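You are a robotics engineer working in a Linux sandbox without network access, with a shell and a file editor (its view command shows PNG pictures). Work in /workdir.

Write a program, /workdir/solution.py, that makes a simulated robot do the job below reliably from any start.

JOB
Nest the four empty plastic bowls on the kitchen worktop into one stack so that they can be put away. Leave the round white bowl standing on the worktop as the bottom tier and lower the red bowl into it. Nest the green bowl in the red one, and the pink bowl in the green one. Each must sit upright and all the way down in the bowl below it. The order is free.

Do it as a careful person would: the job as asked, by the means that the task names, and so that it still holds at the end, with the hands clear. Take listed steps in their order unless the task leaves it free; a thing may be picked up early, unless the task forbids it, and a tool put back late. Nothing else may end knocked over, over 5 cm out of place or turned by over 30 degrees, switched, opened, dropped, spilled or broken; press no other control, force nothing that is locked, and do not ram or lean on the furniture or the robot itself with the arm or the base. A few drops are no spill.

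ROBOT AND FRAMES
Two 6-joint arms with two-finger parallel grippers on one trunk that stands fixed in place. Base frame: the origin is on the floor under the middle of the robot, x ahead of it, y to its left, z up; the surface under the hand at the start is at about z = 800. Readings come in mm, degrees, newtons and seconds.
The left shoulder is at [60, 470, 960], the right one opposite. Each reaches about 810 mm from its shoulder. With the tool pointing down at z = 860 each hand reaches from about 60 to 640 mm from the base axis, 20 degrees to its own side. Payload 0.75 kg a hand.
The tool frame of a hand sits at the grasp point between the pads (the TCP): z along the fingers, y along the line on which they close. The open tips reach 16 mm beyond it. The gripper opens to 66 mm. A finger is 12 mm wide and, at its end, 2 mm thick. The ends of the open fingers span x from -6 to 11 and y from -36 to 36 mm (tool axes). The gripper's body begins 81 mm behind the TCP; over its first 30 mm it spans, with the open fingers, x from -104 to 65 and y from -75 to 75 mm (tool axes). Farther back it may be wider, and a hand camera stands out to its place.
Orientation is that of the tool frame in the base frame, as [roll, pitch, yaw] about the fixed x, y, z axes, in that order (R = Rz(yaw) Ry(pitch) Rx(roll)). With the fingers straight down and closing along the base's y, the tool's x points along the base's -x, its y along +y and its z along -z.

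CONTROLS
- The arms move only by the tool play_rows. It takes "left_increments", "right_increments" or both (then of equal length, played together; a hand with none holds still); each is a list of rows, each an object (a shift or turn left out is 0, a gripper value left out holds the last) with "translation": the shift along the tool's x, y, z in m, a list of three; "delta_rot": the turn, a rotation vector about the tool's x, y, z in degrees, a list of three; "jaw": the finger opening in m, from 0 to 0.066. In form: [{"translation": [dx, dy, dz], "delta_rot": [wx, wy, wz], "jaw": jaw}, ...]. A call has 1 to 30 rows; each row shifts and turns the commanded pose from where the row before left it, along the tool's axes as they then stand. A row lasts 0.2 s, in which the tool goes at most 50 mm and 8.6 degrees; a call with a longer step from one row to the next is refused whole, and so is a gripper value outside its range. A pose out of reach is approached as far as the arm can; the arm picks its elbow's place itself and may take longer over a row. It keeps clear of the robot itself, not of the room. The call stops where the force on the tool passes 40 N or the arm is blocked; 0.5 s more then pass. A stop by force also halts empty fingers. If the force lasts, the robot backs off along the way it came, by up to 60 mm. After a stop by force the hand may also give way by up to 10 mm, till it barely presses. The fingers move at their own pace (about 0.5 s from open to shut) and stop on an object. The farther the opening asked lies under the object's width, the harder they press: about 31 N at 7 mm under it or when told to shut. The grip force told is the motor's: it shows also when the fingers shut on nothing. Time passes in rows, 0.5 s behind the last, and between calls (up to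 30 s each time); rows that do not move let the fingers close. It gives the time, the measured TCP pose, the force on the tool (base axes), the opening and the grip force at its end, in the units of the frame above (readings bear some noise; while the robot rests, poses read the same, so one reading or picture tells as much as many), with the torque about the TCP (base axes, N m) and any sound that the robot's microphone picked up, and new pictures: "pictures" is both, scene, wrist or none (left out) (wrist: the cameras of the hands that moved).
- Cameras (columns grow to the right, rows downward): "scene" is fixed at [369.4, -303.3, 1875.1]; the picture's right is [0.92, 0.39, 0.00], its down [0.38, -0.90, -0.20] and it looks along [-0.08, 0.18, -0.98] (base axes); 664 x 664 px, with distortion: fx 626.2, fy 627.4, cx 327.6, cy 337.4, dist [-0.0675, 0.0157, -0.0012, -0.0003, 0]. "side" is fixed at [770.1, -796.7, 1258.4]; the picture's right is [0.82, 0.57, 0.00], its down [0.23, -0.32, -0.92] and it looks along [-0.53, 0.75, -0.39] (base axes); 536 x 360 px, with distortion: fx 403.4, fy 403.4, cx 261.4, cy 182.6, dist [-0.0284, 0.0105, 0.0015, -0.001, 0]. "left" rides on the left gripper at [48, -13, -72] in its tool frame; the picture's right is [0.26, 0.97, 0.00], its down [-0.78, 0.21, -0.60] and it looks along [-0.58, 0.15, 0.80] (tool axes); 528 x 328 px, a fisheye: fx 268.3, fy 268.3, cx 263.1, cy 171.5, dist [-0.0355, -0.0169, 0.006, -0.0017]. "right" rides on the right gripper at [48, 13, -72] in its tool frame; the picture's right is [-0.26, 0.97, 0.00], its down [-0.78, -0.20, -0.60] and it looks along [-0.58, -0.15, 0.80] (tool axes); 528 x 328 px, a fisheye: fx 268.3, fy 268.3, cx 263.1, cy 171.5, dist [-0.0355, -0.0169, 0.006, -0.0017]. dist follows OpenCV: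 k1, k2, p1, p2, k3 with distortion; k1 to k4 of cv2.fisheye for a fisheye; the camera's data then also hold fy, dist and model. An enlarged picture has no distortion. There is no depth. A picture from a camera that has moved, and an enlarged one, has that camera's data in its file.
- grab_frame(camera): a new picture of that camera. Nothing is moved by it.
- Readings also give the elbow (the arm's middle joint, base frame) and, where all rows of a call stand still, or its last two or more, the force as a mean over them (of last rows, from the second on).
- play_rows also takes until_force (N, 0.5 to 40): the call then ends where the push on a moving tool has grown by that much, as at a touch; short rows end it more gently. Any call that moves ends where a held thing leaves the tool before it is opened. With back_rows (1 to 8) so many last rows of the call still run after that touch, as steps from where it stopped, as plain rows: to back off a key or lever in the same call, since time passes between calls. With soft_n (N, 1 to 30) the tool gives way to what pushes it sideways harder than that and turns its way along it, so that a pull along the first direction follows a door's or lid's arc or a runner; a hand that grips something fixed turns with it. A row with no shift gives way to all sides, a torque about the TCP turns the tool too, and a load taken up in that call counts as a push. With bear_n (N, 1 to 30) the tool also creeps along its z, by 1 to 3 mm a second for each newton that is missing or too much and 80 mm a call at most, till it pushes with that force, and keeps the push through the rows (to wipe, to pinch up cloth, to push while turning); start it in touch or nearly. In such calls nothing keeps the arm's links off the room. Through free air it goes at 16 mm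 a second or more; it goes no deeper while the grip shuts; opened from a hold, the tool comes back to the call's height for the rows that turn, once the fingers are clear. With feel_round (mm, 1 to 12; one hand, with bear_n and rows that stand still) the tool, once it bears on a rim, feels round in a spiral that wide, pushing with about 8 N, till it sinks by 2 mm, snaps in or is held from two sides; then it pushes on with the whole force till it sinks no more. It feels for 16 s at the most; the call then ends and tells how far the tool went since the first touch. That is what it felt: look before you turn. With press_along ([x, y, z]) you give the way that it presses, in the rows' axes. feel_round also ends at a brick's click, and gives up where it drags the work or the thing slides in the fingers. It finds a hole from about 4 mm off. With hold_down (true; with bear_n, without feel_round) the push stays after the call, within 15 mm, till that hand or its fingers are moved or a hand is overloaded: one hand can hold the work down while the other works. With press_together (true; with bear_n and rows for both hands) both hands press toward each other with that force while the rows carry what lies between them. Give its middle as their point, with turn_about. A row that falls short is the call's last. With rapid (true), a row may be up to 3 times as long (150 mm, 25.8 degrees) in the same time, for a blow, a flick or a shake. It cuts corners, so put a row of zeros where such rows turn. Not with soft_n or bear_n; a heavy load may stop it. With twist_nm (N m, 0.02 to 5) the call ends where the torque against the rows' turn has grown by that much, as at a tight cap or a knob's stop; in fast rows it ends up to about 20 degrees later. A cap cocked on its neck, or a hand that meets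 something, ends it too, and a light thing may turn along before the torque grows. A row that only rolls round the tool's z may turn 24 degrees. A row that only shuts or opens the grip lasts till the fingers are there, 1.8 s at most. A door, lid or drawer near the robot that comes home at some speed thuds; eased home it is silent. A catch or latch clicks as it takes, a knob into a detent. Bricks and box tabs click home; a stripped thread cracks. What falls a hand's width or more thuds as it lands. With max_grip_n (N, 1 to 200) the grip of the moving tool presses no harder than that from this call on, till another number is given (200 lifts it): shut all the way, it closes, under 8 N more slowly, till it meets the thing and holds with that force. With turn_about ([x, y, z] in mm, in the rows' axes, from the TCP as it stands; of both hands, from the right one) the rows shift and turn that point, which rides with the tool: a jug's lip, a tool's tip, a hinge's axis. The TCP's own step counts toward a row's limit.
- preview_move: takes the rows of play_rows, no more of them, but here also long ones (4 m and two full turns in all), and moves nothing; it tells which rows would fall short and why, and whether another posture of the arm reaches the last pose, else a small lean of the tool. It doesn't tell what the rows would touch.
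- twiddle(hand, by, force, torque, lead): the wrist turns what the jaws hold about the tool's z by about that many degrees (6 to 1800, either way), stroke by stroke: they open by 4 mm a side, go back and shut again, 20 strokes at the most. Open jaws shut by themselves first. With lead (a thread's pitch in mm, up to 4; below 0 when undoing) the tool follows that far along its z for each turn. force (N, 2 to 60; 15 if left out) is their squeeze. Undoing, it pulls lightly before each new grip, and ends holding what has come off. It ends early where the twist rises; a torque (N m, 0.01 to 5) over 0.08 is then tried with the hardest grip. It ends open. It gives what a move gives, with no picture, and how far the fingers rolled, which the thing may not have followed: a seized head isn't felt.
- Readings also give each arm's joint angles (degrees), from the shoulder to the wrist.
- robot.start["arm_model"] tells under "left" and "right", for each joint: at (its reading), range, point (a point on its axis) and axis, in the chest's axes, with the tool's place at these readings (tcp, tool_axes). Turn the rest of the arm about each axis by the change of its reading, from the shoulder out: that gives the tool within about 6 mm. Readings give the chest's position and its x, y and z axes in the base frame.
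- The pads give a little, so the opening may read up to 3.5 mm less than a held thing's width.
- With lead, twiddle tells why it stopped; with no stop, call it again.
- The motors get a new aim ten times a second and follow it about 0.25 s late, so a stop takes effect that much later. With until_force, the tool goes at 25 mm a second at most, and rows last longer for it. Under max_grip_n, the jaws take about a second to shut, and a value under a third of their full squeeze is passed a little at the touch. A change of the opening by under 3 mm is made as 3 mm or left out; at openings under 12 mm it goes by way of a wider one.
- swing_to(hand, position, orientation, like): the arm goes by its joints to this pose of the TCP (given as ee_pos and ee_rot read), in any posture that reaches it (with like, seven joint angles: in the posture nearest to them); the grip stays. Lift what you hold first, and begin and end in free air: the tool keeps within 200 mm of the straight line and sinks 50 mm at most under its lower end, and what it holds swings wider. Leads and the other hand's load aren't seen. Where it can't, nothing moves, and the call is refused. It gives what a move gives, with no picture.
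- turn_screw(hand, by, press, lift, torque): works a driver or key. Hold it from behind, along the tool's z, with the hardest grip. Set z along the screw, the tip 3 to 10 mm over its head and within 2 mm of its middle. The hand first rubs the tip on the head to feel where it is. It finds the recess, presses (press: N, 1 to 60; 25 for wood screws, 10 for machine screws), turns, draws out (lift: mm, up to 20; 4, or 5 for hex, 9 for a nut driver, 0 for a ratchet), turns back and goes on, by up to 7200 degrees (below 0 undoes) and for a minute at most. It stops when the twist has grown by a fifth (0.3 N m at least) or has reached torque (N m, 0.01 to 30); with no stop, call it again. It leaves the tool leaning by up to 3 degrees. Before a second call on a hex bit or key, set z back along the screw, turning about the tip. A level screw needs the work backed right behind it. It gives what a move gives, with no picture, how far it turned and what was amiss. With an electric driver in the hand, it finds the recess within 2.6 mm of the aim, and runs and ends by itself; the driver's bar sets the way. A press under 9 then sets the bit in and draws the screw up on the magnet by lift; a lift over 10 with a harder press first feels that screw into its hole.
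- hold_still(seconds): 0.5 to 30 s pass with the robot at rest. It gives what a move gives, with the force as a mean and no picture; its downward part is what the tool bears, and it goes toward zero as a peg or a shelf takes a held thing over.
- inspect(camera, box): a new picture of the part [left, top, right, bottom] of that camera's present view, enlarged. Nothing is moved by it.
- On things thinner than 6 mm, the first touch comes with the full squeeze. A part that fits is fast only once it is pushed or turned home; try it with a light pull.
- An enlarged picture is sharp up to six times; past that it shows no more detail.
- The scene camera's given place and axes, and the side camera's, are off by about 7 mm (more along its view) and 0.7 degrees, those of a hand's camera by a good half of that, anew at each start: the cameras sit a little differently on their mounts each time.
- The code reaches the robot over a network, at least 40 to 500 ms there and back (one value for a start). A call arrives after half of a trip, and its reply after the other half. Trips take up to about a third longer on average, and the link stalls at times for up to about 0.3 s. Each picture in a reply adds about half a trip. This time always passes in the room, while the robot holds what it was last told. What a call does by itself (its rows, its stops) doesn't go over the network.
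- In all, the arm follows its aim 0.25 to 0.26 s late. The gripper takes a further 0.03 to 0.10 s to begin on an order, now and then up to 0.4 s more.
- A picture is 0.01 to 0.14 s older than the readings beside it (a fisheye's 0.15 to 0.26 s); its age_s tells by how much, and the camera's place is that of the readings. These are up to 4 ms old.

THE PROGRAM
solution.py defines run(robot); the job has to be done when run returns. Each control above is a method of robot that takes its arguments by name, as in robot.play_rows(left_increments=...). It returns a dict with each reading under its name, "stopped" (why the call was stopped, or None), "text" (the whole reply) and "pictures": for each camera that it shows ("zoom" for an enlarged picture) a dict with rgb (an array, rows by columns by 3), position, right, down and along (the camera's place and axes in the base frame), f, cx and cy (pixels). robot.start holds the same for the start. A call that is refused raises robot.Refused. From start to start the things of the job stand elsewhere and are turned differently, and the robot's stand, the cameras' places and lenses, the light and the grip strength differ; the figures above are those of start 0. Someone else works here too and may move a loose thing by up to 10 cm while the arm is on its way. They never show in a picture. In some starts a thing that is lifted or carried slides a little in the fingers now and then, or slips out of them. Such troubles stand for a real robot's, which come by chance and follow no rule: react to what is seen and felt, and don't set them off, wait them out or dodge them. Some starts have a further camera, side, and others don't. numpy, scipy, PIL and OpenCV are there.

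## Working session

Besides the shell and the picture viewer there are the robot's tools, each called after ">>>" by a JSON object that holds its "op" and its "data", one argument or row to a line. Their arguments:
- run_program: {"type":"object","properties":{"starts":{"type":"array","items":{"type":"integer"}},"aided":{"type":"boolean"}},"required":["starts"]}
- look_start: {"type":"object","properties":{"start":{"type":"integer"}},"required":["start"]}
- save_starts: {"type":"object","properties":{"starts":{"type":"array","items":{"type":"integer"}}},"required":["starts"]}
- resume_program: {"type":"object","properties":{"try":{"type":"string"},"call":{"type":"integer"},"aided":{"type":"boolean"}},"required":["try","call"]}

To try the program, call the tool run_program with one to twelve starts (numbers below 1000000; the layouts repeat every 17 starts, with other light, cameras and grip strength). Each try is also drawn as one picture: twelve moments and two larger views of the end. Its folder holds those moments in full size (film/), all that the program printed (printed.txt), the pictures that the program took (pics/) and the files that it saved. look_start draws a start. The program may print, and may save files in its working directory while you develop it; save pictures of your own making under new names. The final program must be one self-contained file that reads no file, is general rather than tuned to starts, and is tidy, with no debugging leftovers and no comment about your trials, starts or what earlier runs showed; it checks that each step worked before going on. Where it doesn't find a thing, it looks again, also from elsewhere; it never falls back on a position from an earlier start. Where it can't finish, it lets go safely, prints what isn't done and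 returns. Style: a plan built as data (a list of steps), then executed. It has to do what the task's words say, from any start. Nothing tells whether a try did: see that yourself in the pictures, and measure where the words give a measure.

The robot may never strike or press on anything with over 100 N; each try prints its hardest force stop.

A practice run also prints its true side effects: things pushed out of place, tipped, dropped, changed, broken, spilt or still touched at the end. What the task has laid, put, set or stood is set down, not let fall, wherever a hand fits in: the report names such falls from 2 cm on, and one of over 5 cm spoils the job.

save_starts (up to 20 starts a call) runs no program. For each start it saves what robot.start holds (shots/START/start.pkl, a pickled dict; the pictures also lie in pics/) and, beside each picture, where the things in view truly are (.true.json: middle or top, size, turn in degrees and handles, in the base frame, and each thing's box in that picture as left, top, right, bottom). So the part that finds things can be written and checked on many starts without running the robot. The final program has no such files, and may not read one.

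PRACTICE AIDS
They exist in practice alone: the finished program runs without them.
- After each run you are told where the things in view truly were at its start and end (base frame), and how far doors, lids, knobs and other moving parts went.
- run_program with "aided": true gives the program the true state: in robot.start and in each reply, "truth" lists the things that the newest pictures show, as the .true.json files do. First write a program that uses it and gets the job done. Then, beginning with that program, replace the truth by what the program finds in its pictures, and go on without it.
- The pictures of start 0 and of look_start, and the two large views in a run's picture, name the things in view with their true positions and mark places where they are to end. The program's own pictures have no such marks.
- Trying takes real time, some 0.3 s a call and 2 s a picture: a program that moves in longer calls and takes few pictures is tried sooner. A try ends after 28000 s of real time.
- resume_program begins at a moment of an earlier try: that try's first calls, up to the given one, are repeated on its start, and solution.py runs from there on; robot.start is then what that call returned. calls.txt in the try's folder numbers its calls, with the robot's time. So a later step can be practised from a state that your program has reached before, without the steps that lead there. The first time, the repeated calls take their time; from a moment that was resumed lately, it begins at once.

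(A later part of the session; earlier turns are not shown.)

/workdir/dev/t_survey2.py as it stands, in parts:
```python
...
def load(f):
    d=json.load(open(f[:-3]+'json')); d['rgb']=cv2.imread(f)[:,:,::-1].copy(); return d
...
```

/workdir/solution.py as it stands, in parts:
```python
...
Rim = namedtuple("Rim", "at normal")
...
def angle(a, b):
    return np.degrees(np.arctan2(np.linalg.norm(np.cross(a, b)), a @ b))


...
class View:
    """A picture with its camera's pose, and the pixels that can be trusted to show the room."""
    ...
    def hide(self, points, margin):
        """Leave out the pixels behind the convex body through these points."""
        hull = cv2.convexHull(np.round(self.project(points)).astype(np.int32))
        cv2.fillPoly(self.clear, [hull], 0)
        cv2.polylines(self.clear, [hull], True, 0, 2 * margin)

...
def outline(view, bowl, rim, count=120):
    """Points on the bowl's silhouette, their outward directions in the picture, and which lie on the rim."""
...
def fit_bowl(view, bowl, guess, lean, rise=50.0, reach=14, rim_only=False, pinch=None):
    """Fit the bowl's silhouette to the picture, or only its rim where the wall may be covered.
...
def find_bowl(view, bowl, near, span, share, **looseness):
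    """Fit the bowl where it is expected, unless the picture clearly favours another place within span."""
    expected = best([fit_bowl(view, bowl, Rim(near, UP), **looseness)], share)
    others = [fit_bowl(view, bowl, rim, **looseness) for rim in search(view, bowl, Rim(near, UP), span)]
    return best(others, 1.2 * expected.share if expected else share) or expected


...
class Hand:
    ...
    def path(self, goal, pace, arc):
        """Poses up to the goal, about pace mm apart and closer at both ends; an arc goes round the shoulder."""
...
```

View /workdir/runs/024_start123456/film.png

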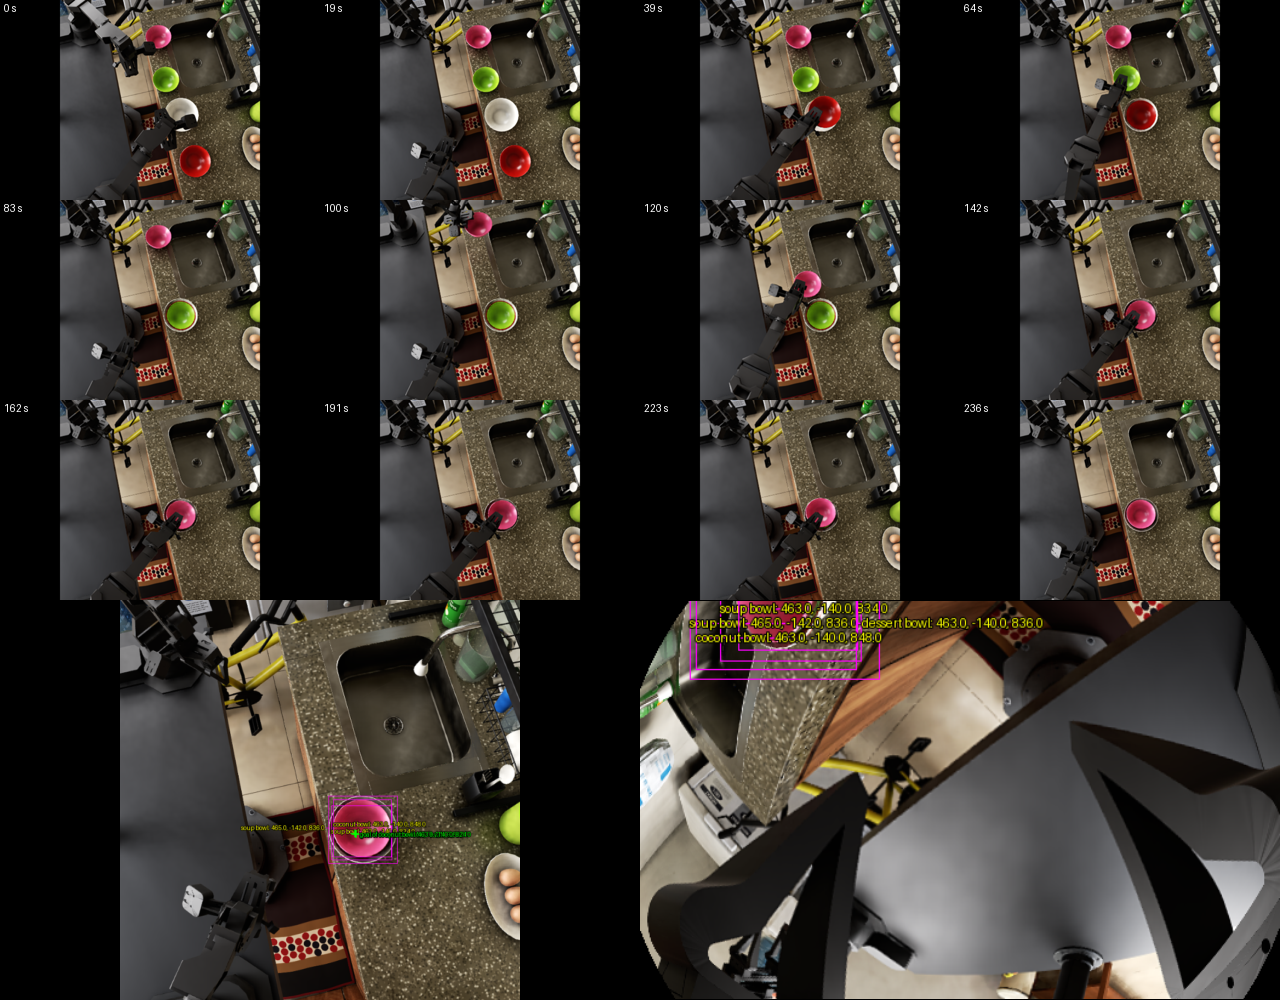

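```bash
cd /workdir && cat > /tmp/chk.py <<'EOF'
import sys, json, glob, re, os, copy, numpy as np, importlib.util
from PIL import Image
spec=importlib.util.spec_from_file_location('s','/workdir/solution.py'); s=importlib.util.module_from_spec(spec); spec.loader.exec_module(s)
d=sys.argv[1]; c=np.array([float(sys.argv[2]),float(sys.argv[3]),880.])
for f in sorted(glob.glob(d+'/pics/*_right.json')+glob.glob(d+'/pics/*_left.json')):
    if int(os.path.basename(f)[:3])<int(sys.argv[4]): continue
    j=json.load(open(f)); pic=dict(j,rgb=np.array(Image.open(f[:-4]+'png').convert('RGB')))
    if np.linalg.norm(np.array(j['position'])-c)<190 or np.linalg.norm(np.array(j['position'])-c)>330: continue
    v=s.View(pic); p=s.find_bowl(v,s.PINK,c,60,0.6,lean=10)
    if not p: continue
    v2=copy.copy(v); v2.clear=v.clear.copy(); v2.hide(s.outline(v,s.PINK,p)[0],2)
    w=s.fit_bowl(v2,s.WHITE,s.Rim(p.at-s.UP*8,s.UP),lean=5,rise=6)
    if w: print(os.path.basename(f),'proud',round((p.at-w.at)@w.normal-7.5,1),'tilt',round(s.angle(p.normal,w.normal),1),round(p.share,2),round(w.share,2))
EOF
python3 /tmp/chk.py runs/024_start123456 463 -141 95; echo; python3 /tmp/chk.py runs/018_start207 583 -129 95; echo; for r in 022_start8 022_start11 022_start22; do echo $r; sed -n '/STEP.*nest.*pink/,$p' runs/$r/trace.txt | grep "\] out\|\] release\|\] shut\|verdict" | sed -E 's/\| r\[[^]]*\]t[0-9]+y-?[0-9]+//' | cut -c1-170; done
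```

```text
114_right.json proud 1.7 tilt 3.6 0.88 0.55
116_right.json proud 2.0 tilt 3.4 0.82 0.66
121_right.json proud 1.6 tilt 2.7 0.72 0.5
137_right.json proud -0.1 tilt 8.4 0.95 0.31
139_right.json proud 2.7 tilt 3.7 0.91 0.56
144_right.json proud 0.9 tilt 7.7 0.82 0.41
161_right.json proud -3.9 tilt 6.1 0.91 0.29
163_right.json proud 3.4 tilt 1.3 0.93 0.6
167_right.json proud -1.6 tilt 4.5 0.92 0.42
182_right.json proud -1.3 tilt 1.8 0.92 0.49

122_right.json proud 1.6 tilt 4.8 0.82 0.72
124_right.json proud 1.2 tilt 4.8 0.79 0.93
126_right.json proud 3.9 tilt 6.0 0.74 0.77
131_right.json proud 1.2 tilt 4.7 0.8 0.72
152_right.json proud 1.2 tilt 4.0 0.98 0.41
155_right.json proud 5.2 tilt 0.6 0.99 0.5
159_right.json proud 4.9 tilt 1.0 0.93 0.38
176_right.json proud -1.4 tilt 2.0 0.97 0.57

022_start8
[ 88 129.4] release    w[393 -78 871]t0y-86 g[392 -81 866]t1y-172 p[391 -82 892]t1y174
[ 90 132.7] out        w[391 -78 871]t0y-88 g[389 -78 866]t0y-172 p[385 -70 890]t14y177
[ 92 134.5] verdict  False 10.6 13.8
[ 94 137.1] verdict  False 10.8 14.2
[104 153.2] shut     2.2  w[390 -86 871]t0y-93 g[389 -87 866]t0y179 p[386 -77 891]t16y170
[112 162.7] release    w[391 -85 871]t0y-94 g[393 -84 866]t1y179 p[393 -84 886]t2y-132
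[114 166.5] out        w[391 -85 871]t0y-94 g[393 -85 866]t1y179 p[393 -84 886]t1y-132
[116 168.3] verdict  False 4.8 2.2
[118 171.0] verdict  False 5.8 2.2
[126 182.9] shut     3.8  w[395 -85 871]t0y-96 g[397 -86 866]t0y178 p[397 -84 887]t3y-136
[135 191.3] release    w[398 -82 871]t0y-98 g[401 -81 866]t2y175 p[401 -80 886]t4y-123
[137 195.3] out        w[395 -89 871]t0y-99 g[395 -89 866]t0y173 p[395 -89 884]t1y-124
[139 197.1] verdict  False 4.4 1.3
[141 199.6] verdict  False 4.6 1.1
[150 212.5] shut     2.2  w[389 -84 871]t0y-99 g[388 -82 865]t0y178 p[390 -83 884]t4y-116
[156 217.2] release    w[389 -84 871]t0y-99 g[389 -82 865]t0y178 p[389 -83 882]t1y-114
[158 221.5] out        w[389 -84 871]t0y-99 g[389 -82 865]t0y178 p[389 -83 879]t0y-110
[160 222.9] verdict  True -0.6 1.4
022_start11
[ 69 119.1] release    w[ 400 -105  871]t0y-88 g[ 400 -103  864]t0y-79 p[ 399 -105  890]t0y148
[ 71 123.1] out        w[ 400 -103  871]t0y-87 g[ 399 -101  864]t0y-79 p[ 398 -101  882]t3y143
[ 73 125.0] verdict  False 4.4 3.4
[ 75 128.2] verdict  False 3.4 2.4
[ 84 145.0] shut     2.2  w[ 402 -109  871]t0y-85 g[ 404 -109  864]t0y-80 p[ 402 -106  882]t6y136
[ 90 151.5] release    w[ 402 -109  871]t0y-85 g[ 404 -108  864]t0y-80 p[ 404 -108  883]t1y125
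[ 92 155.6] out        w[ 402 -109  871]t0y-85 g[ 404 -108  864]t0y-80 p[ 404 -108  883]t1y126
[ 94 157.5] verdict  False 2.3 1.0
[ 96 160.8] verdict  False 3.1 1.9
[104 175.2] shut     2.2  w[ 399 -106  871]t0y-83 g[ 397 -105  864]t0y-79 p[ 399 -105  882]t4y132
[110 181.3] release    w[ 399 -106  871]t0y-83 g[ 397 -105  864]t0y-79 p[ 398 -107  884]t0y138
[112 185.6] out        w[ 399 -106  871]t0y-83 g[ 397 -105  864]t0y-79 p[ 397 -105  878]t0y137
[114 187.2] verdict  True -1.1 0.6
022_start22
[ 91 137.7] release    w[ 447 -114  871]t0y-102 g[ 447 -114  864]t1y-75 p[ 447 -114  884]t1y-123
[ 93 140.9] out        w[ 445 -111  871]t0y-103 g[ 444 -109  864]t0y-76 p[ 444 -107  884]t3y-122
[ 95 142.5] verdict  False 4.8 2.3
[ 97 145.1] verdict  False 4.1 2.7
[108 163.0] shut     2.0  w[ 445 -111  871]t0y-103 g[ 443 -111  864]t0y-77 p[ 443 -109  885]t4y-123
[119 177.5] release    w[ 445 -111  871]t0y-103 g[ 445 -112  864]t0y-72 p[ 445 -111  884]t3y-64
[121 180.4] out        w[ 445 -111  871]t0y-103 g[ 444 -112  864]t0y-72 p[ 444 -112  878]t0y-72
[123 182.3] verdict  True -1.5 0.9
```

```bash
cd /workdir && md5sum solution.py dev/clean_023.py && wc -l solution.py && python3 -m py_compile solution.py && grep -nE "open\(|trace\(|truth|pickle|imwrite|np\.save|np\.load|start [0-9]|trial|debug" solution.py; ls
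```

```text
d15bcf4ecff0a4281108386167a7b427  solution.py
d15bcf4ecff0a4281108386167a7b427  dev/clean_023.py
975 solution.py
288:        trials = error + np.stack(np.meshgrid(line, line, line), -1).reshape(-1, 3)
296:                pixels = view.project(points - trials[:, None])
299:        error = trials[np.argmax(score)]
__pycache__
dev
pics
runs
shots
solution.py
src
start0
```

```bash
cd /workdir && sed -n 1,520p solution.py
```

```text
"""Nest the red, green and pink bowls in the white one.

Each bowl is pinched by its wall, carried level, lowered into the stack and let go just above its
seat. The overhead camera tells roughly where the bowls are. The last centimetres are steered by the
hand's own camera, which measures the bowls relative to the fingers, so that the errors of the arm's
readings cancel. Units are mm and degrees; a bowl's place is the middle of its rim.
"""
import copy
from collections import Counter, namedtuple

import cv2
import numpy as np
from scipy.spatial.transform import Rotation

Bowl = namedtuple("Bowl", "name radius height seat")  # seat: its rim over the worktop when nested
WHITE = Bowl("white", 85.0, 71.0, 71.0)
RED = Bowl("red", 75.0, 59.0, 64.0)
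GREEN = Bowl("green", 70.0, 56.0, 65.0)
PINK = Bowl("pink", 72.0, 61.0, 78.5)
BOWLS = (WHITE, RED, GREEN, PINK)  # from the bottom tier up
PROFILE = ((1.0, 0.0), (0.79, 0.56), (0.42, 1.0))  # (share of the radius, share of the height below the rim)

WALL_SLOPE = 21.5  # of the wall under the rim, from the vertical
FLAT = 36.0  # the walls have ten flats, and a bowl sinks deepest where its flats lie on those below
PINCH_RADIUS = 0.925  # share of the rim's radius at which the pads meet

WORKTOP = 800.0
UP = np.array([0.0, 0.0, 1.0])
HANDS = ("left", "right")

Pose = namedtuple("Pose", "at axes")
Rim = namedtuple("Rim", "at normal")
Fit = namedtuple("Fit", "at normal share seen")  # the shares of the outline that are confirmed and can be seen


def unit(v):
    return v / np.linalg.norm(v, axis=-1, keepdims=True)


def flat(v):
    return np.array([v[0], v[1], 0.0])


def at_height(point, height):
    return flat(point) + height * UP


def apart(a, b):
    """The distance between two points as seen from above."""
    return np.linalg.norm(flat(a - b))


def turn(rotvec):
    return Rotation.from_rotvec(rotvec, degrees=True).as_matrix()


def turn_between(before, after):
    """The rotation vector that takes one set of axes to the other, in the first."""
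    return Rotation.from_matrix(before.T @ after).as_rotvec(degrees=True)


def angle(a, b):
    return np.degrees(np.arctan2(np.linalg.norm(np.cross(a, b)), a @ b))


def ramp(x, zero, one):
    return np.clip((x - zero) / (one - zero), 0.0, 1.0)


def across(normal):
    """Two unit vectors at right angles to the normal and to each other."""
    first = unit(np.cross(normal, np.eye(3)[np.abs(normal).argmin()]))
    return first, np.cross(normal, first)


# ---------------------------------------------------------------- seeing

def sample(image, pixels):
    pixels = np.asarray(pixels, np.float32)
    return cv2.remap(image, pixels[..., 0], pixels[..., 1], cv2.INTER_LINEAR)


def balanced(rgb):
    """The picture with the cast of its greyish parts set to that of mildly warm light."""
    _, saturation, value = np.moveaxis(cv2.cvtColor(rgb, cv2.COLOR_RGB2HSV), -1, 0)
    cast = rgb[(saturation < 0.5) & (value > 0.15) & (value < 0.97)].sum(0) + 1
    gains = np.array([1.08, 1.0, 0.93]) * cast.mean() / cast
    return (rgb * np.where(rgb > 0.98, gains.max(), gains)).astype(np.float32)


class View:
    """A picture with its camera's pose, and the pixels that can be trusted to show the room."""

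    def __init__(self, picture, pose=None):
        self.picture = picture
        self.pose = pose or Pose(np.array(picture["position"], float),
                                 np.column_stack([picture["right"], picture["down"], picture["along"]]))
        self.rgb = picture["rgb"].astype(np.float32) / 255
        self.clear = np.zeros(self.rgb.shape[:2], np.float32)
        self.clear[1:-1, 1:-1] = 1
        self.hsv = cv2.cvtColor(cv2.GaussianBlur(balanced(self.rgb), (0, 0), 0.7), cv2.COLOR_RGB2HSV)

    def project(self, points):
        picture = self.picture
        x, y, z = np.moveaxis((points - self.pose.at) @ self.pose.axes, -1, 0)
        k = picture.get("dist")
        if picture.get("model") == "fisheye":
            r = np.hypot(x, y) + 1e-9
            t = np.minimum(np.arctan2(r, z), 1.5)
            scale = t * (1 + k[0] * t ** 2 + k[1] * t ** 4 + k[2] * t ** 6 + k[3] * t ** 8) / r
            u, v = x * scale, y * scale
        else:
            u, v = x / np.maximum(z, 1.0), y / np.maximum(z, 1.0)
            if k is not None:
                r2 = np.minimum(u * u + v * v, 2.0)
                radial = 1 + k[0] * r2 + k[1] * r2 ** 2 + k[4] * r2 ** 3
                u, v = (u * radial + 2 * k[2] * u * v + k[3] * (r2 + 2 * u * u),
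                        v * radial + 2 * k[3] * u * v + k[2] * (r2 + 2 * v * v))
        return np.stack([picture["cx"] + picture["f"] * u,
                         picture["cy"] + picture.get("fy", picture["f"]) * v], -1)

    def hide(self, points, margin):
        """Leave out the pixels behind the convex body through these points."""
        hull = cv2.convexHull(np.round(self.project(points)).astype(np.int32))
        cv2.fillPoly(self.clear, [hull], 0)
        cv2.polylines(self.clear, [hull], True, 0, 2 * margin)

    def likeness(self, bowl):
        """How well each pixel matches the bowl's colour, from 0 to 1."""
        hue, saturation, value = np.moveaxis(self.hsv, -1, 0)
        hue = (hue + 180) % 360 - 180
        if bowl is WHITE:
            match = ramp(value * (1 - saturation), 0.12, 0.6) * ramp(saturation, 0.6, 0.4)
        else:
            hues, saturations = {"red": ((-7, -2, 8, 13), (0.4, 0.7)),
                                 "green": ((52, 66, 105, 125), (0.35, 0.6)),
                                 "pink": ((-75, -62, -6, -1), (0.15, 0.4))}[bowl.name]
            strength = np.maximum(ramp(saturation, *saturations) * ramp(value, 0.08, 0.25),
                                  ramp(saturation * value, 0.17, 0.35))
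            match = ramp(hue, hues[0], hues[1]) * ramp(hue, hues[3], hues[2]) * strength
        return match.astype(np.float32)


def circle(rim, radius, count):
    a = np.linspace(0, 2 * np.pi, count, endpoint=False)[:, None]
    first, second = across(rim.normal)
    return rim.at + radius * (np.cos(a) * first + np.sin(a) * second)


def outline(view, bowl, rim, count=120):
    """Points on the bowl's silhouette, their outward directions in the picture, and which lie on the rim."""
    rings = np.vstack([circle(Rim(rim.at - rim.normal * down * bowl.height, rim.normal), share * bowl.radius - 0.4, 96)
                       for share, down in PROFILE])
    toward = unit(rim.at - view.pose.at)
    rays = rings - view.pose.at
    depth = np.maximum(rays @ toward, 1.0)
    plane = rays @ np.column_stack(across(toward)) / depth[:, None]
    hull = cv2.convexHull((1000 * plane).astype(np.float32), returnPoints=False).ravel()
    hull = np.append(hull, hull[0])
    way = np.append(0, np.cumsum(np.linalg.norm(np.diff(unit(rays[hull]), axis=0), axis=1)))
    stops = np.linspace(0, way[-1], count, endpoint=False)
    points = np.column_stack([np.interp(stops, way, rings[hull, i]) for i in range(3)])
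    pixels = view.project(points)
    outward = unit((np.roll(pixels, 1, 0) - np.roll(pixels, -1, 0))[:, ::-1] * [1, -1] + 1e-9)
    outward *= np.sign(((pixels - view.project(rim.at)) * outward).sum())
    return points, outward, (rim.at - points) @ rim.normal < 1.0


def find_edges(view, likeness, pixels, outward, reach):
    """For each pixel, how far outward the bowl's colour ends, and whether such an edge is there."""
    steps = np.arange(-reach - 4, reach + 4.1, 0.5)
    lines = pixels[:, None] + steps[:, None] * outward[:, None]
    match, colour = sample(likeness, lines), sample(view.rgb, lines)
    kernel = np.array([[1.0] * 7 + [0] * 3 + [-1.0] * 7], np.float32) / 7
    drop = cv2.filter2D(match, -1, kernel)[:, 8:-8]
    drop *= cv2.erode(sample(view.clear, lines), np.ones((1, 13)))[:, 8:-8] > 0.99
    best = (drop * (1 - 0.3 * np.abs(steps[8:-8]) / reach)).argmax(1)
    rows = np.arange(len(pixels))
    window = colour[rows[:, None], best[:, None] + np.arange(17)]
    change = window[:, :4].mean(1) - window[:, -4:].mean(1)
    slope = np.maximum(-np.diff(np.einsum("nkc,nc->nk", window, change), axis=1), 0)[:, 2:-2]
    slope = np.maximum(slope - 0.4 * slope.max(1, keepdims=True), 0) + 1e-9
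    shift = slope @ (np.arange(12) - 5.5) * 0.5 / slope.sum(1)
    return steps[best + 8] + shift, drop[rows, best] > 0.22


def stepped(rim, axes, step):
    return Rim(rim.at + step[:3], turn(step[3] * axes[0] + step[4] * axes[1]) @ rim.normal)


def pinch_faults(bowl, pads, rim):
    """By how much the rim misses the pads' centre line, and by how much it lies farther in than their point."""
    along = pads.axes[:, 2]
    way = (rim.at - pads.at) @ rim.normal / (along @ rim.normal)
    return np.array([np.linalg.norm(pads.at + way * along - rim.at) - PINCH_RADIUS * bowl.radius, max(-way, 0)])


def fit_bowl(view, bowl, guess, lean, rise=50.0, reach=14, rim_only=False, pinch=None):
    """Fit the bowl's silhouette to the picture, or only its rim where the wall may be covered.

    The guess's normal is believed to within lean degrees and its height to within rise mm. pinch is
    the pose of pads that hold the wall. Returns None if too little of the outline is found.
    """
    likeness = view.likeness(bowl)
    at, normal = guess.at, guess.normal
    for width in (reach, reach, reach / 2, reach / 2, 5, 4, 3, 3):
        points, outward, on_rim = outline(view, bowl, Rim(at, normal))
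        pixels = view.project(points)
        offsets, found = find_edges(view, likeness, pixels, outward, max(round(width), 3))
        if found.sum() < 12:
            return None
        axes = across(normal)
        motions = list(np.eye(3)) + [np.radians(np.cross(axis, points - at)) for axis in axes]
        slopes = np.column_stack([((view.project(points + m) - pixels) * outward).sum(1) for m in motions])
        beliefs = [np.r_[0, 0, 0, [np.cross(axis, normal) @ e for axis in axes]] / lean for e in across(guess.normal)]
        misses = [-np.degrees(normal @ e) / lean for e in across(guess.normal)]
        looseness = np.array([50.0, 50.0, rise])
        beliefs = np.vstack([beliefs, np.eye(3, 5) / looseness[:, None]])
        misses = np.r_[misses, (guess.at - at) / looseness]
        if rim_only:
            found &= on_rim
        if pinch:
            faults, *changed = (pinch_faults(bowl, pinch, stepped(Rim(at, normal), axes, step))
                                for step in 0.01 * np.eye(6, 5, -1))
            beliefs = np.vstack([beliefs, (changed - faults).T / 0.01])
            misses = np.append(misses, -faults)
        step = np.zeros(5)
        for scale in np.geomspace(width, max(width / 6, 0.8), 6):
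            weights = found * np.where(on_rim, 0.5, 0.1) / (1 + ((offsets - slopes @ step) / scale) ** 2) ** 2
            information = slopes.T @ (weights[:, None] * slopes) + beliefs.T @ beliefs
            step = np.linalg.solve(information, slopes.T @ (weights * offsets) + beliefs.T @ misses)
        at, normal = stepped(Rim(at, normal), axes, step)
    confirmed = found & (np.abs(offsets - slopes @ step) < np.where(on_rim, 1.5, 3.0))
    blending = sample(likeness, (pixels + 4 * outward)[None])[0] > 0.7
    in_view = sample(view.clear, pixels[None])[0] > 0.99
    return Fit(at, normal, confirmed.mean(), (in_view & (confirmed | ~blending)).mean())


def search(view, bowl, rim, span, count=3):
    """The places within span of the rim's, at its height, where a disc of the bowl's colour and size shows."""
    cell = 3.0
    reach = np.arange(-span - 1.3 * bowl.radius, span + 1.3 * bowl.radius, cell)
    first, second = across(rim.normal)
    grid = rim.at + reach[:, None, None] * first + reach[None, :, None] * second
    pixels = view.project(grid)
    clear = sample(view.clear, pixels)
    match = sample(view.likeness(bowl), pixels) * clear
    half = int(1.3 * bowl.radius / cell)
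    distance = np.hypot(*np.mgrid[-half:half + 1, -half:half + 1]) * cell / bowl.radius

    def mean_in(inner, outer):
        ring = ((distance > inner) & (distance < outer)).astype(np.float32)
        ring /= ring.sum()
        seen = cv2.filter2D(clear, -1, ring, borderType=cv2.BORDER_CONSTANT)
        return cv2.filter2D(match, -1, ring, borderType=cv2.BORDER_CONSTANT) / (seen + 0.05), seen

    (inside, seen), (outside, _) = mean_in(0.84, 0.98), mean_in(1.04, 1.2)
    score = (inside - outside) * ramp(seen, 0.1, 0.3) * (np.linalg.norm(grid - rim.at, axis=-1) <= span)
    places = []
    while len(places) < count and score.max() > 0.12:
        at = grid[np.unravel_index(score.argmax(), score.shape)]
        places.append(Rim(at, rim.normal))
        score[np.linalg.norm(grid - at, axis=-1) < 0.6 * bowl.radius] = 0
    return places


def finger_body(opening):
    """Convex pieces that enclose the two fingers, in the tool frame. A section is z, x from, x to and thickness."""
    sections = ((17, -2, 9, 4), (-32, -19, 19, 23), (-36, -22, 25, 28), (-70, -26, 25, 28))
    corners = [np.array([(x, y, z) for x in (low, high) for y in (0, thick)]) for z, low, high, thick in sections]
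    share = np.linspace(0, 1, 6)[:, None, None]
    return [((a + share * (b - a)).reshape(-1, 3) + [0, opening / 2, 0]) * [1, side, 1]
            for a, b in zip(corners, corners[1:]) for side in (1, -1)]


def mount_error(view, opening):
    """How far a hand camera sits from its stated place, from the outline of the open fingers.

    The view is posed in the tool frame.
    """
    edges = (((-1.0, 0.1, 16), (-13.9, 3.6, -20), (-1, -1, 0), 20),  # from, to, outward, samples
             ((8.2, 3.8, 16), (16.0, 17.4, -20), (1, 1, 0), 20),
             ((-0.2, 0.1, 16), (7.4, 0.1, 16), (0, -1, 0.3), 8))
    shade = np.sqrt(255 * view.hsv[..., 2] + 4)
    error = np.zeros(3)
    for span, cell, gap in ((15, 1.0, 2.0), (1.0, 0.25, 1.2)):
        line = np.arange(-span, span + cell / 2, cell)
        trials = error + np.stack(np.meshgrid(line, line, line), -1).reshape(-1, 3)
        score = 0
        for side in ([1, 1, 1], [1, -1, 1]):
            for start, end, away, count in edges:
                points = (np.linspace(start, end, count + 2)[1:-1] + [0, opening / 2, 0]) * side
                pixels = view.project(points)
                normal = unit(np.gradient(pixels, axis=0)[:, ::-1] * [1, -1])
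                normal *= np.sign(((view.project(points + np.multiply(away, side)) - pixels) * normal).sum())
                pixels = view.project(points - trials[:, None])
                step = sample(shade, pixels + gap * normal) - sample(shade, pixels - gap * normal)
                score = score + np.clip(step, 0, 4).sum(1)
        error = trials[np.argmax(score)]
    return error


def best(fits, share):
    """The fit that the picture confirms most, if it confirms at least this share of the outline."""
    return max((fit for fit in fits if fit and fit.share >= share), key=lambda fit: fit.share, default=None)


def find_bowl(view, bowl, near, span, share, **looseness):
    """Fit the bowl where it is expected, unless the picture clearly favours another place within span."""
    expected = best([fit_bowl(view, bowl, Rim(near, UP), **looseness)], share)
    others = [fit_bowl(view, bowl, rim, **looseness) for rim in search(view, bowl, Rim(near, UP), span)]
    return best(others, 1.2 * expected.share if expected else share) or expected


def find_below(view, bowl, rim, lower, guess, reach):
    """Fit what shows of the lower bowl beside another that is in or over it."""
    view = copy.copy(view)
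    view.clear = view.clear.copy()
    view.hide(outline(view, bowl, rim)[0], 2)
    fit = fit_bowl(view, lower, Rim(guess, UP), lean=0.7, rise=4, reach=reach)
    return fit if fit and fit.share > max(0.09, 0.45 * fit.seen) else None


# ---------------------------------------------------------------- moving

OPEN = 66.0
TIP = 16.0  # from the TCP to the fingertips
PADS_X = 3.0  # the pads' centre line in the tool frame
GRIP_DEPTH = 28.0  # of the fingertips, from the rim down the wall
WRIST_SPARE = 14.0  # the wrist stays this far inside the arm's full stretch
STRETCHED = 62.0  # with less bend in the elbow, the joints' friction alone can read as 40 N


class Setback(Exception):
    """A step did not go as planned; the job is looked at afresh."""


def backed(pose, distance):
    return Pose(pose.at - distance * pose.axes[:, 2], pose.axes)


def swung(pose, pivot, rotvec):
    rotation = turn(rotvec)
    return Pose(pivot + rotation @ (pose.at - pivot), rotation @ pose.axes)


class Hand:
    """One arm with its gripper and camera. Its poses are the readings, corrected by what the camera has seen."""

    def __init__(self, robot, side):
        self.robot, self.side = robot, side
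        self.reading = start = robot.start
        joints = np.array(start["arm_model"][side]["point"])
        self.shoulder = start["chest position"] + joints[1] @ np.array(start["chest axes"])
        self.stretch = np.linalg.norm(joints[3] - joints[1]) + np.linalg.norm(joints[5] - joints[3])
        self.length = np.linalg.norm(start["arm_model"][side]["tcp"] - joints[5])
        self.inward = 1.0 if side == "left" else -1.0  # the side of the tool's y that the camera sees best
        self.slack = np.zeros(2)  # how far the aims of shoulder and elbow lead these joints
        self.skew = np.eye(3)  # the true tool axes in the read ones
        self.levelled = False
        self.bias = np.zeros(3)  # a place as this hand reads it, less the same as the overhead camera does
        self.bowl = self.grip = None  # what it holds, and that bowl's rim in the tool frame
        tool, camera = self.pose, View(start["pictures"][side]).pose
        self.stated_mount = self.mount = Pose((camera.at - tool.at) @ tool.axes, tool.axes.T @ camera.axes)
        self.backdrop = start["pictures"][side]["rgb"] if self.opening > OPEN - 1 else 0

    @property
    def pose(self):
        axes = Rotation.from_euler("xyz", self.reading[self.side + "_ee_rot"], degrees=True).as_matrix()
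        return Pose(np.array(self.reading[self.side + "_ee_pos"], float), axes @ self.skew)

    @property
    def opening(self):
        return self.reading[self.side + "_width"]

    @property
    def pinching(self):
        return 1.0 < self.opening < 7.0

    @property
    def held(self):
        """The rim of the bowl in the fingers."""
        tool = self.pose
        return Rim(tool.at + tool.axes @ self.grip.at, tool.axes @ self.grip.normal)

    # geometry

    def bearing(self, point):
        x, y, _ = point - self.shoulder
        return np.degrees(np.arctan2(y, x))

    def heading(self, point, aside=0.0):
        """Level axes whose x points from the shoulder toward the point, or so many degrees aside."""
        return turn(UP * (self.bearing(point) + aside))

    def distance(self, point):
        return apart(point, self.shoulder)

    def wrist(self, pose):
        return pose.at - self.length * (pose.axes @ self.skew.T)[:, 2]

    def pitches(self, pose):
        """The upper arm's angle over the level, and the forearm's over the upper arm, with the tool at this pose."""
        arm = self.wrist(pose) - self.shoulder
        half = np.degrees(np.arccos(min(np.linalg.norm(arm) / self.stretch, 1.0)))
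        return np.array([90 - angle(arm, UP) + half, -2 * half])

    def within_reach(self, pose, pivot):
        """The pose, leant outward about the pivot as far as the arm needs to get there."""
        for lean in range(25):
            leant = swung(pose, pivot, -lean * self.heading(pivot)[:, 1])
            if np.linalg.norm(self.wrist(leant) - self.shoulder) < self.stretch - WRIST_SPARE:
                break
        return leant

    def pinch_pose(self, bowl, rim, depth, aside=0.0):
        """The pose with the fingertips this deep on the bowl's wall, on the side toward the shoulder."""
        outward = unit(np.cross(self.heading(rim.at, aside)[:, 1], rim.normal))
        slope = np.radians(WALL_SLOPE)
        z = outward * np.sin(slope) - rim.normal * np.cos(slope)
        y = (outward * np.cos(slope) + rim.normal * np.sin(slope)) * self.inward
        x = np.cross(y, z)
        return Pose(rim.at - outward * PINCH_RADIUS * bowl.radius + z * (depth - TIP) - x * PADS_X,
                    np.column_stack([x, y, z]))

    def grip_axes(self):
        """The held bowl's axes in the tool frame: x from the pads across the bowl, z up out of it."""
        normal = self.grip.normal
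        along = unit(np.cross(normal, [0, self.inward, 0]))
        return np.column_stack([np.cross(along, normal), along, normal])

    def twist(self):
        """By how many degrees the fingers have turned the held bowl as they shut."""
        x, y, _ = (self.grip.at - [PADS_X, 0, 0]) @ self.grip_axes()
        return np.degrees(np.arctan2(y, x))

    def corner(self):
        """How many degrees round from the pads the held bowl's wall has a corner between two flats."""
        straddling = self.opening > 2.7
        return np.clip(1.4 * self.twist(), -FLAT / 2, FLAT / 2) if straddling else FLAT / 2

    def carrying(self, at, aside=0.0):
        """The tool pose that holds the bowl level at this place."""
        axes = self.heading(at, aside) @ self.grip_axes().T
        return self.within_reach(Pose(at - axes @ self.grip.at, axes), at)

    # motion

    def path(self, goal, pace, arc):
        """Poses up to the goal, about pace mm apart and closer at both ends; an arc goes round the shoulder."""
        start = self.pose
        lean = self.heading(start.at).T @ start.axes
        swing = turn_between(lean, self.heading(goal.at).T @ goal.axes)
        count = int(1.25 * max(np.linalg.norm(goal.at - start.at) / pace, np.linalg.norm(swing) / 5)) + 1
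        even = np.linspace(0, 1, count + 1)[1:]
        for share in even - 0.5 * np.sin(2 * np.pi * even) / (2 * np.pi):
            at = start.at + share * (goal.at - start.at)
            if arc:
                wanted = self.distance(start.at) + share * (self.distance(goal.at) - self.distance(start.at))
                at = at + self.heading(at)[:, 0] * (wanted - self.distance(at))
            yield Pose(at, self.heading(at) @ lean @ turn(swing * share))

    def aims(self, poses):
        """The poses, each led by what shoulder and elbow need to break free of their friction where they reverse."""
        before, pitches = self.slack, self.pitches(self.pose)
        for pose in poses:
            last, pitches = pitches, self.pitches(pose)
            most = np.array([self.distance(pose.at) / 520, 0.4])
            self.slack = np.clip(self.slack + 8 * (pitches - last), -most, most)
            heading = self.heading(self.wrist(pose))
            lift = -heading[:, 1]
            elbow = self.shoulder + turn(lift * pitches[0]) @ heading[:, 0] * self.stretch / 2
            lead = self.slack - before
            yield swung(swung(pose, elbow, lift * lead[1]), self.shoulder, lift * lead[0])

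    def rows(self, aims):
        at, axes = self.pose.at, self.pose.axes @ self.skew.T
        for aim in aims:
            shift, twist = aim.at - at, turn_between(axes, aim.axes @ self.skew.T)
            parts = int(max(np.linalg.norm(shift) / 48, np.linalg.norm(twist) / 8.2)) + 1
            for _ in range(parts):
                yield {"translation": (shift @ axes / parts / 1000).tolist(), "delta_rot": (twist / parts).tolist()}
                at, axes = at + shift / parts, axes @ turn(twist / parts)

    def play(self, rows):
        """Play the rows. Returns False if the friction of the stretched arm has tripped the force stop."""
        for first in range(0, len(rows), 30):
            self.reading = self.robot.play_rows(**{self.side + "_increments": rows[first:first + 30]})
            stopped = self.reading["stopped"]
            if stopped:
                self.slack = np.zeros(2)
                if "force" in stopped and -self.pitches(self.pose)[1] < STRETCHED:
                    return False
                raise Setback(f"the {self.side} hand was {stopped}")
        return True

    def move(self, goal, pace=30.0, arc=False, jaw=None, within=np.inf):
        """Go to the pose, and make up for the joints' give until the TCP is within so many mm of it."""
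        corrections = 3
        for _ in range(10):
            rows = [*self.rows(self.aims(self.path(goal, pace, arc))), {}]
            if jaw is not None:
                rows[0]["jaw"] = jaw / 1000
            if self.play(rows):
                if not corrections or np.linalg.norm(goal.at - self.pose.at) < within:
                    return
                corrections, pace = corrections - 1, 8.0
        raise Setback(f"the {self.side} hand is held up")

    def set_jaw(self, opening):
        self.play([{"jaw": opening / 1000}])

    def back_out(self, distance):
        """Draw the fingers back along their own line."""
        tool = self.pose
        self.move(self.within_reach(backed(tool, distance), tool.at), pace=12)

    def hover(self, bearing, distance, height):
        at = at_height(self.shoulder, height) + turn(UP * -bearing * self.inward)[:, 0] * distance
        goal = self.pinch_pose(RED, Rim(at, UP), TIP)
```

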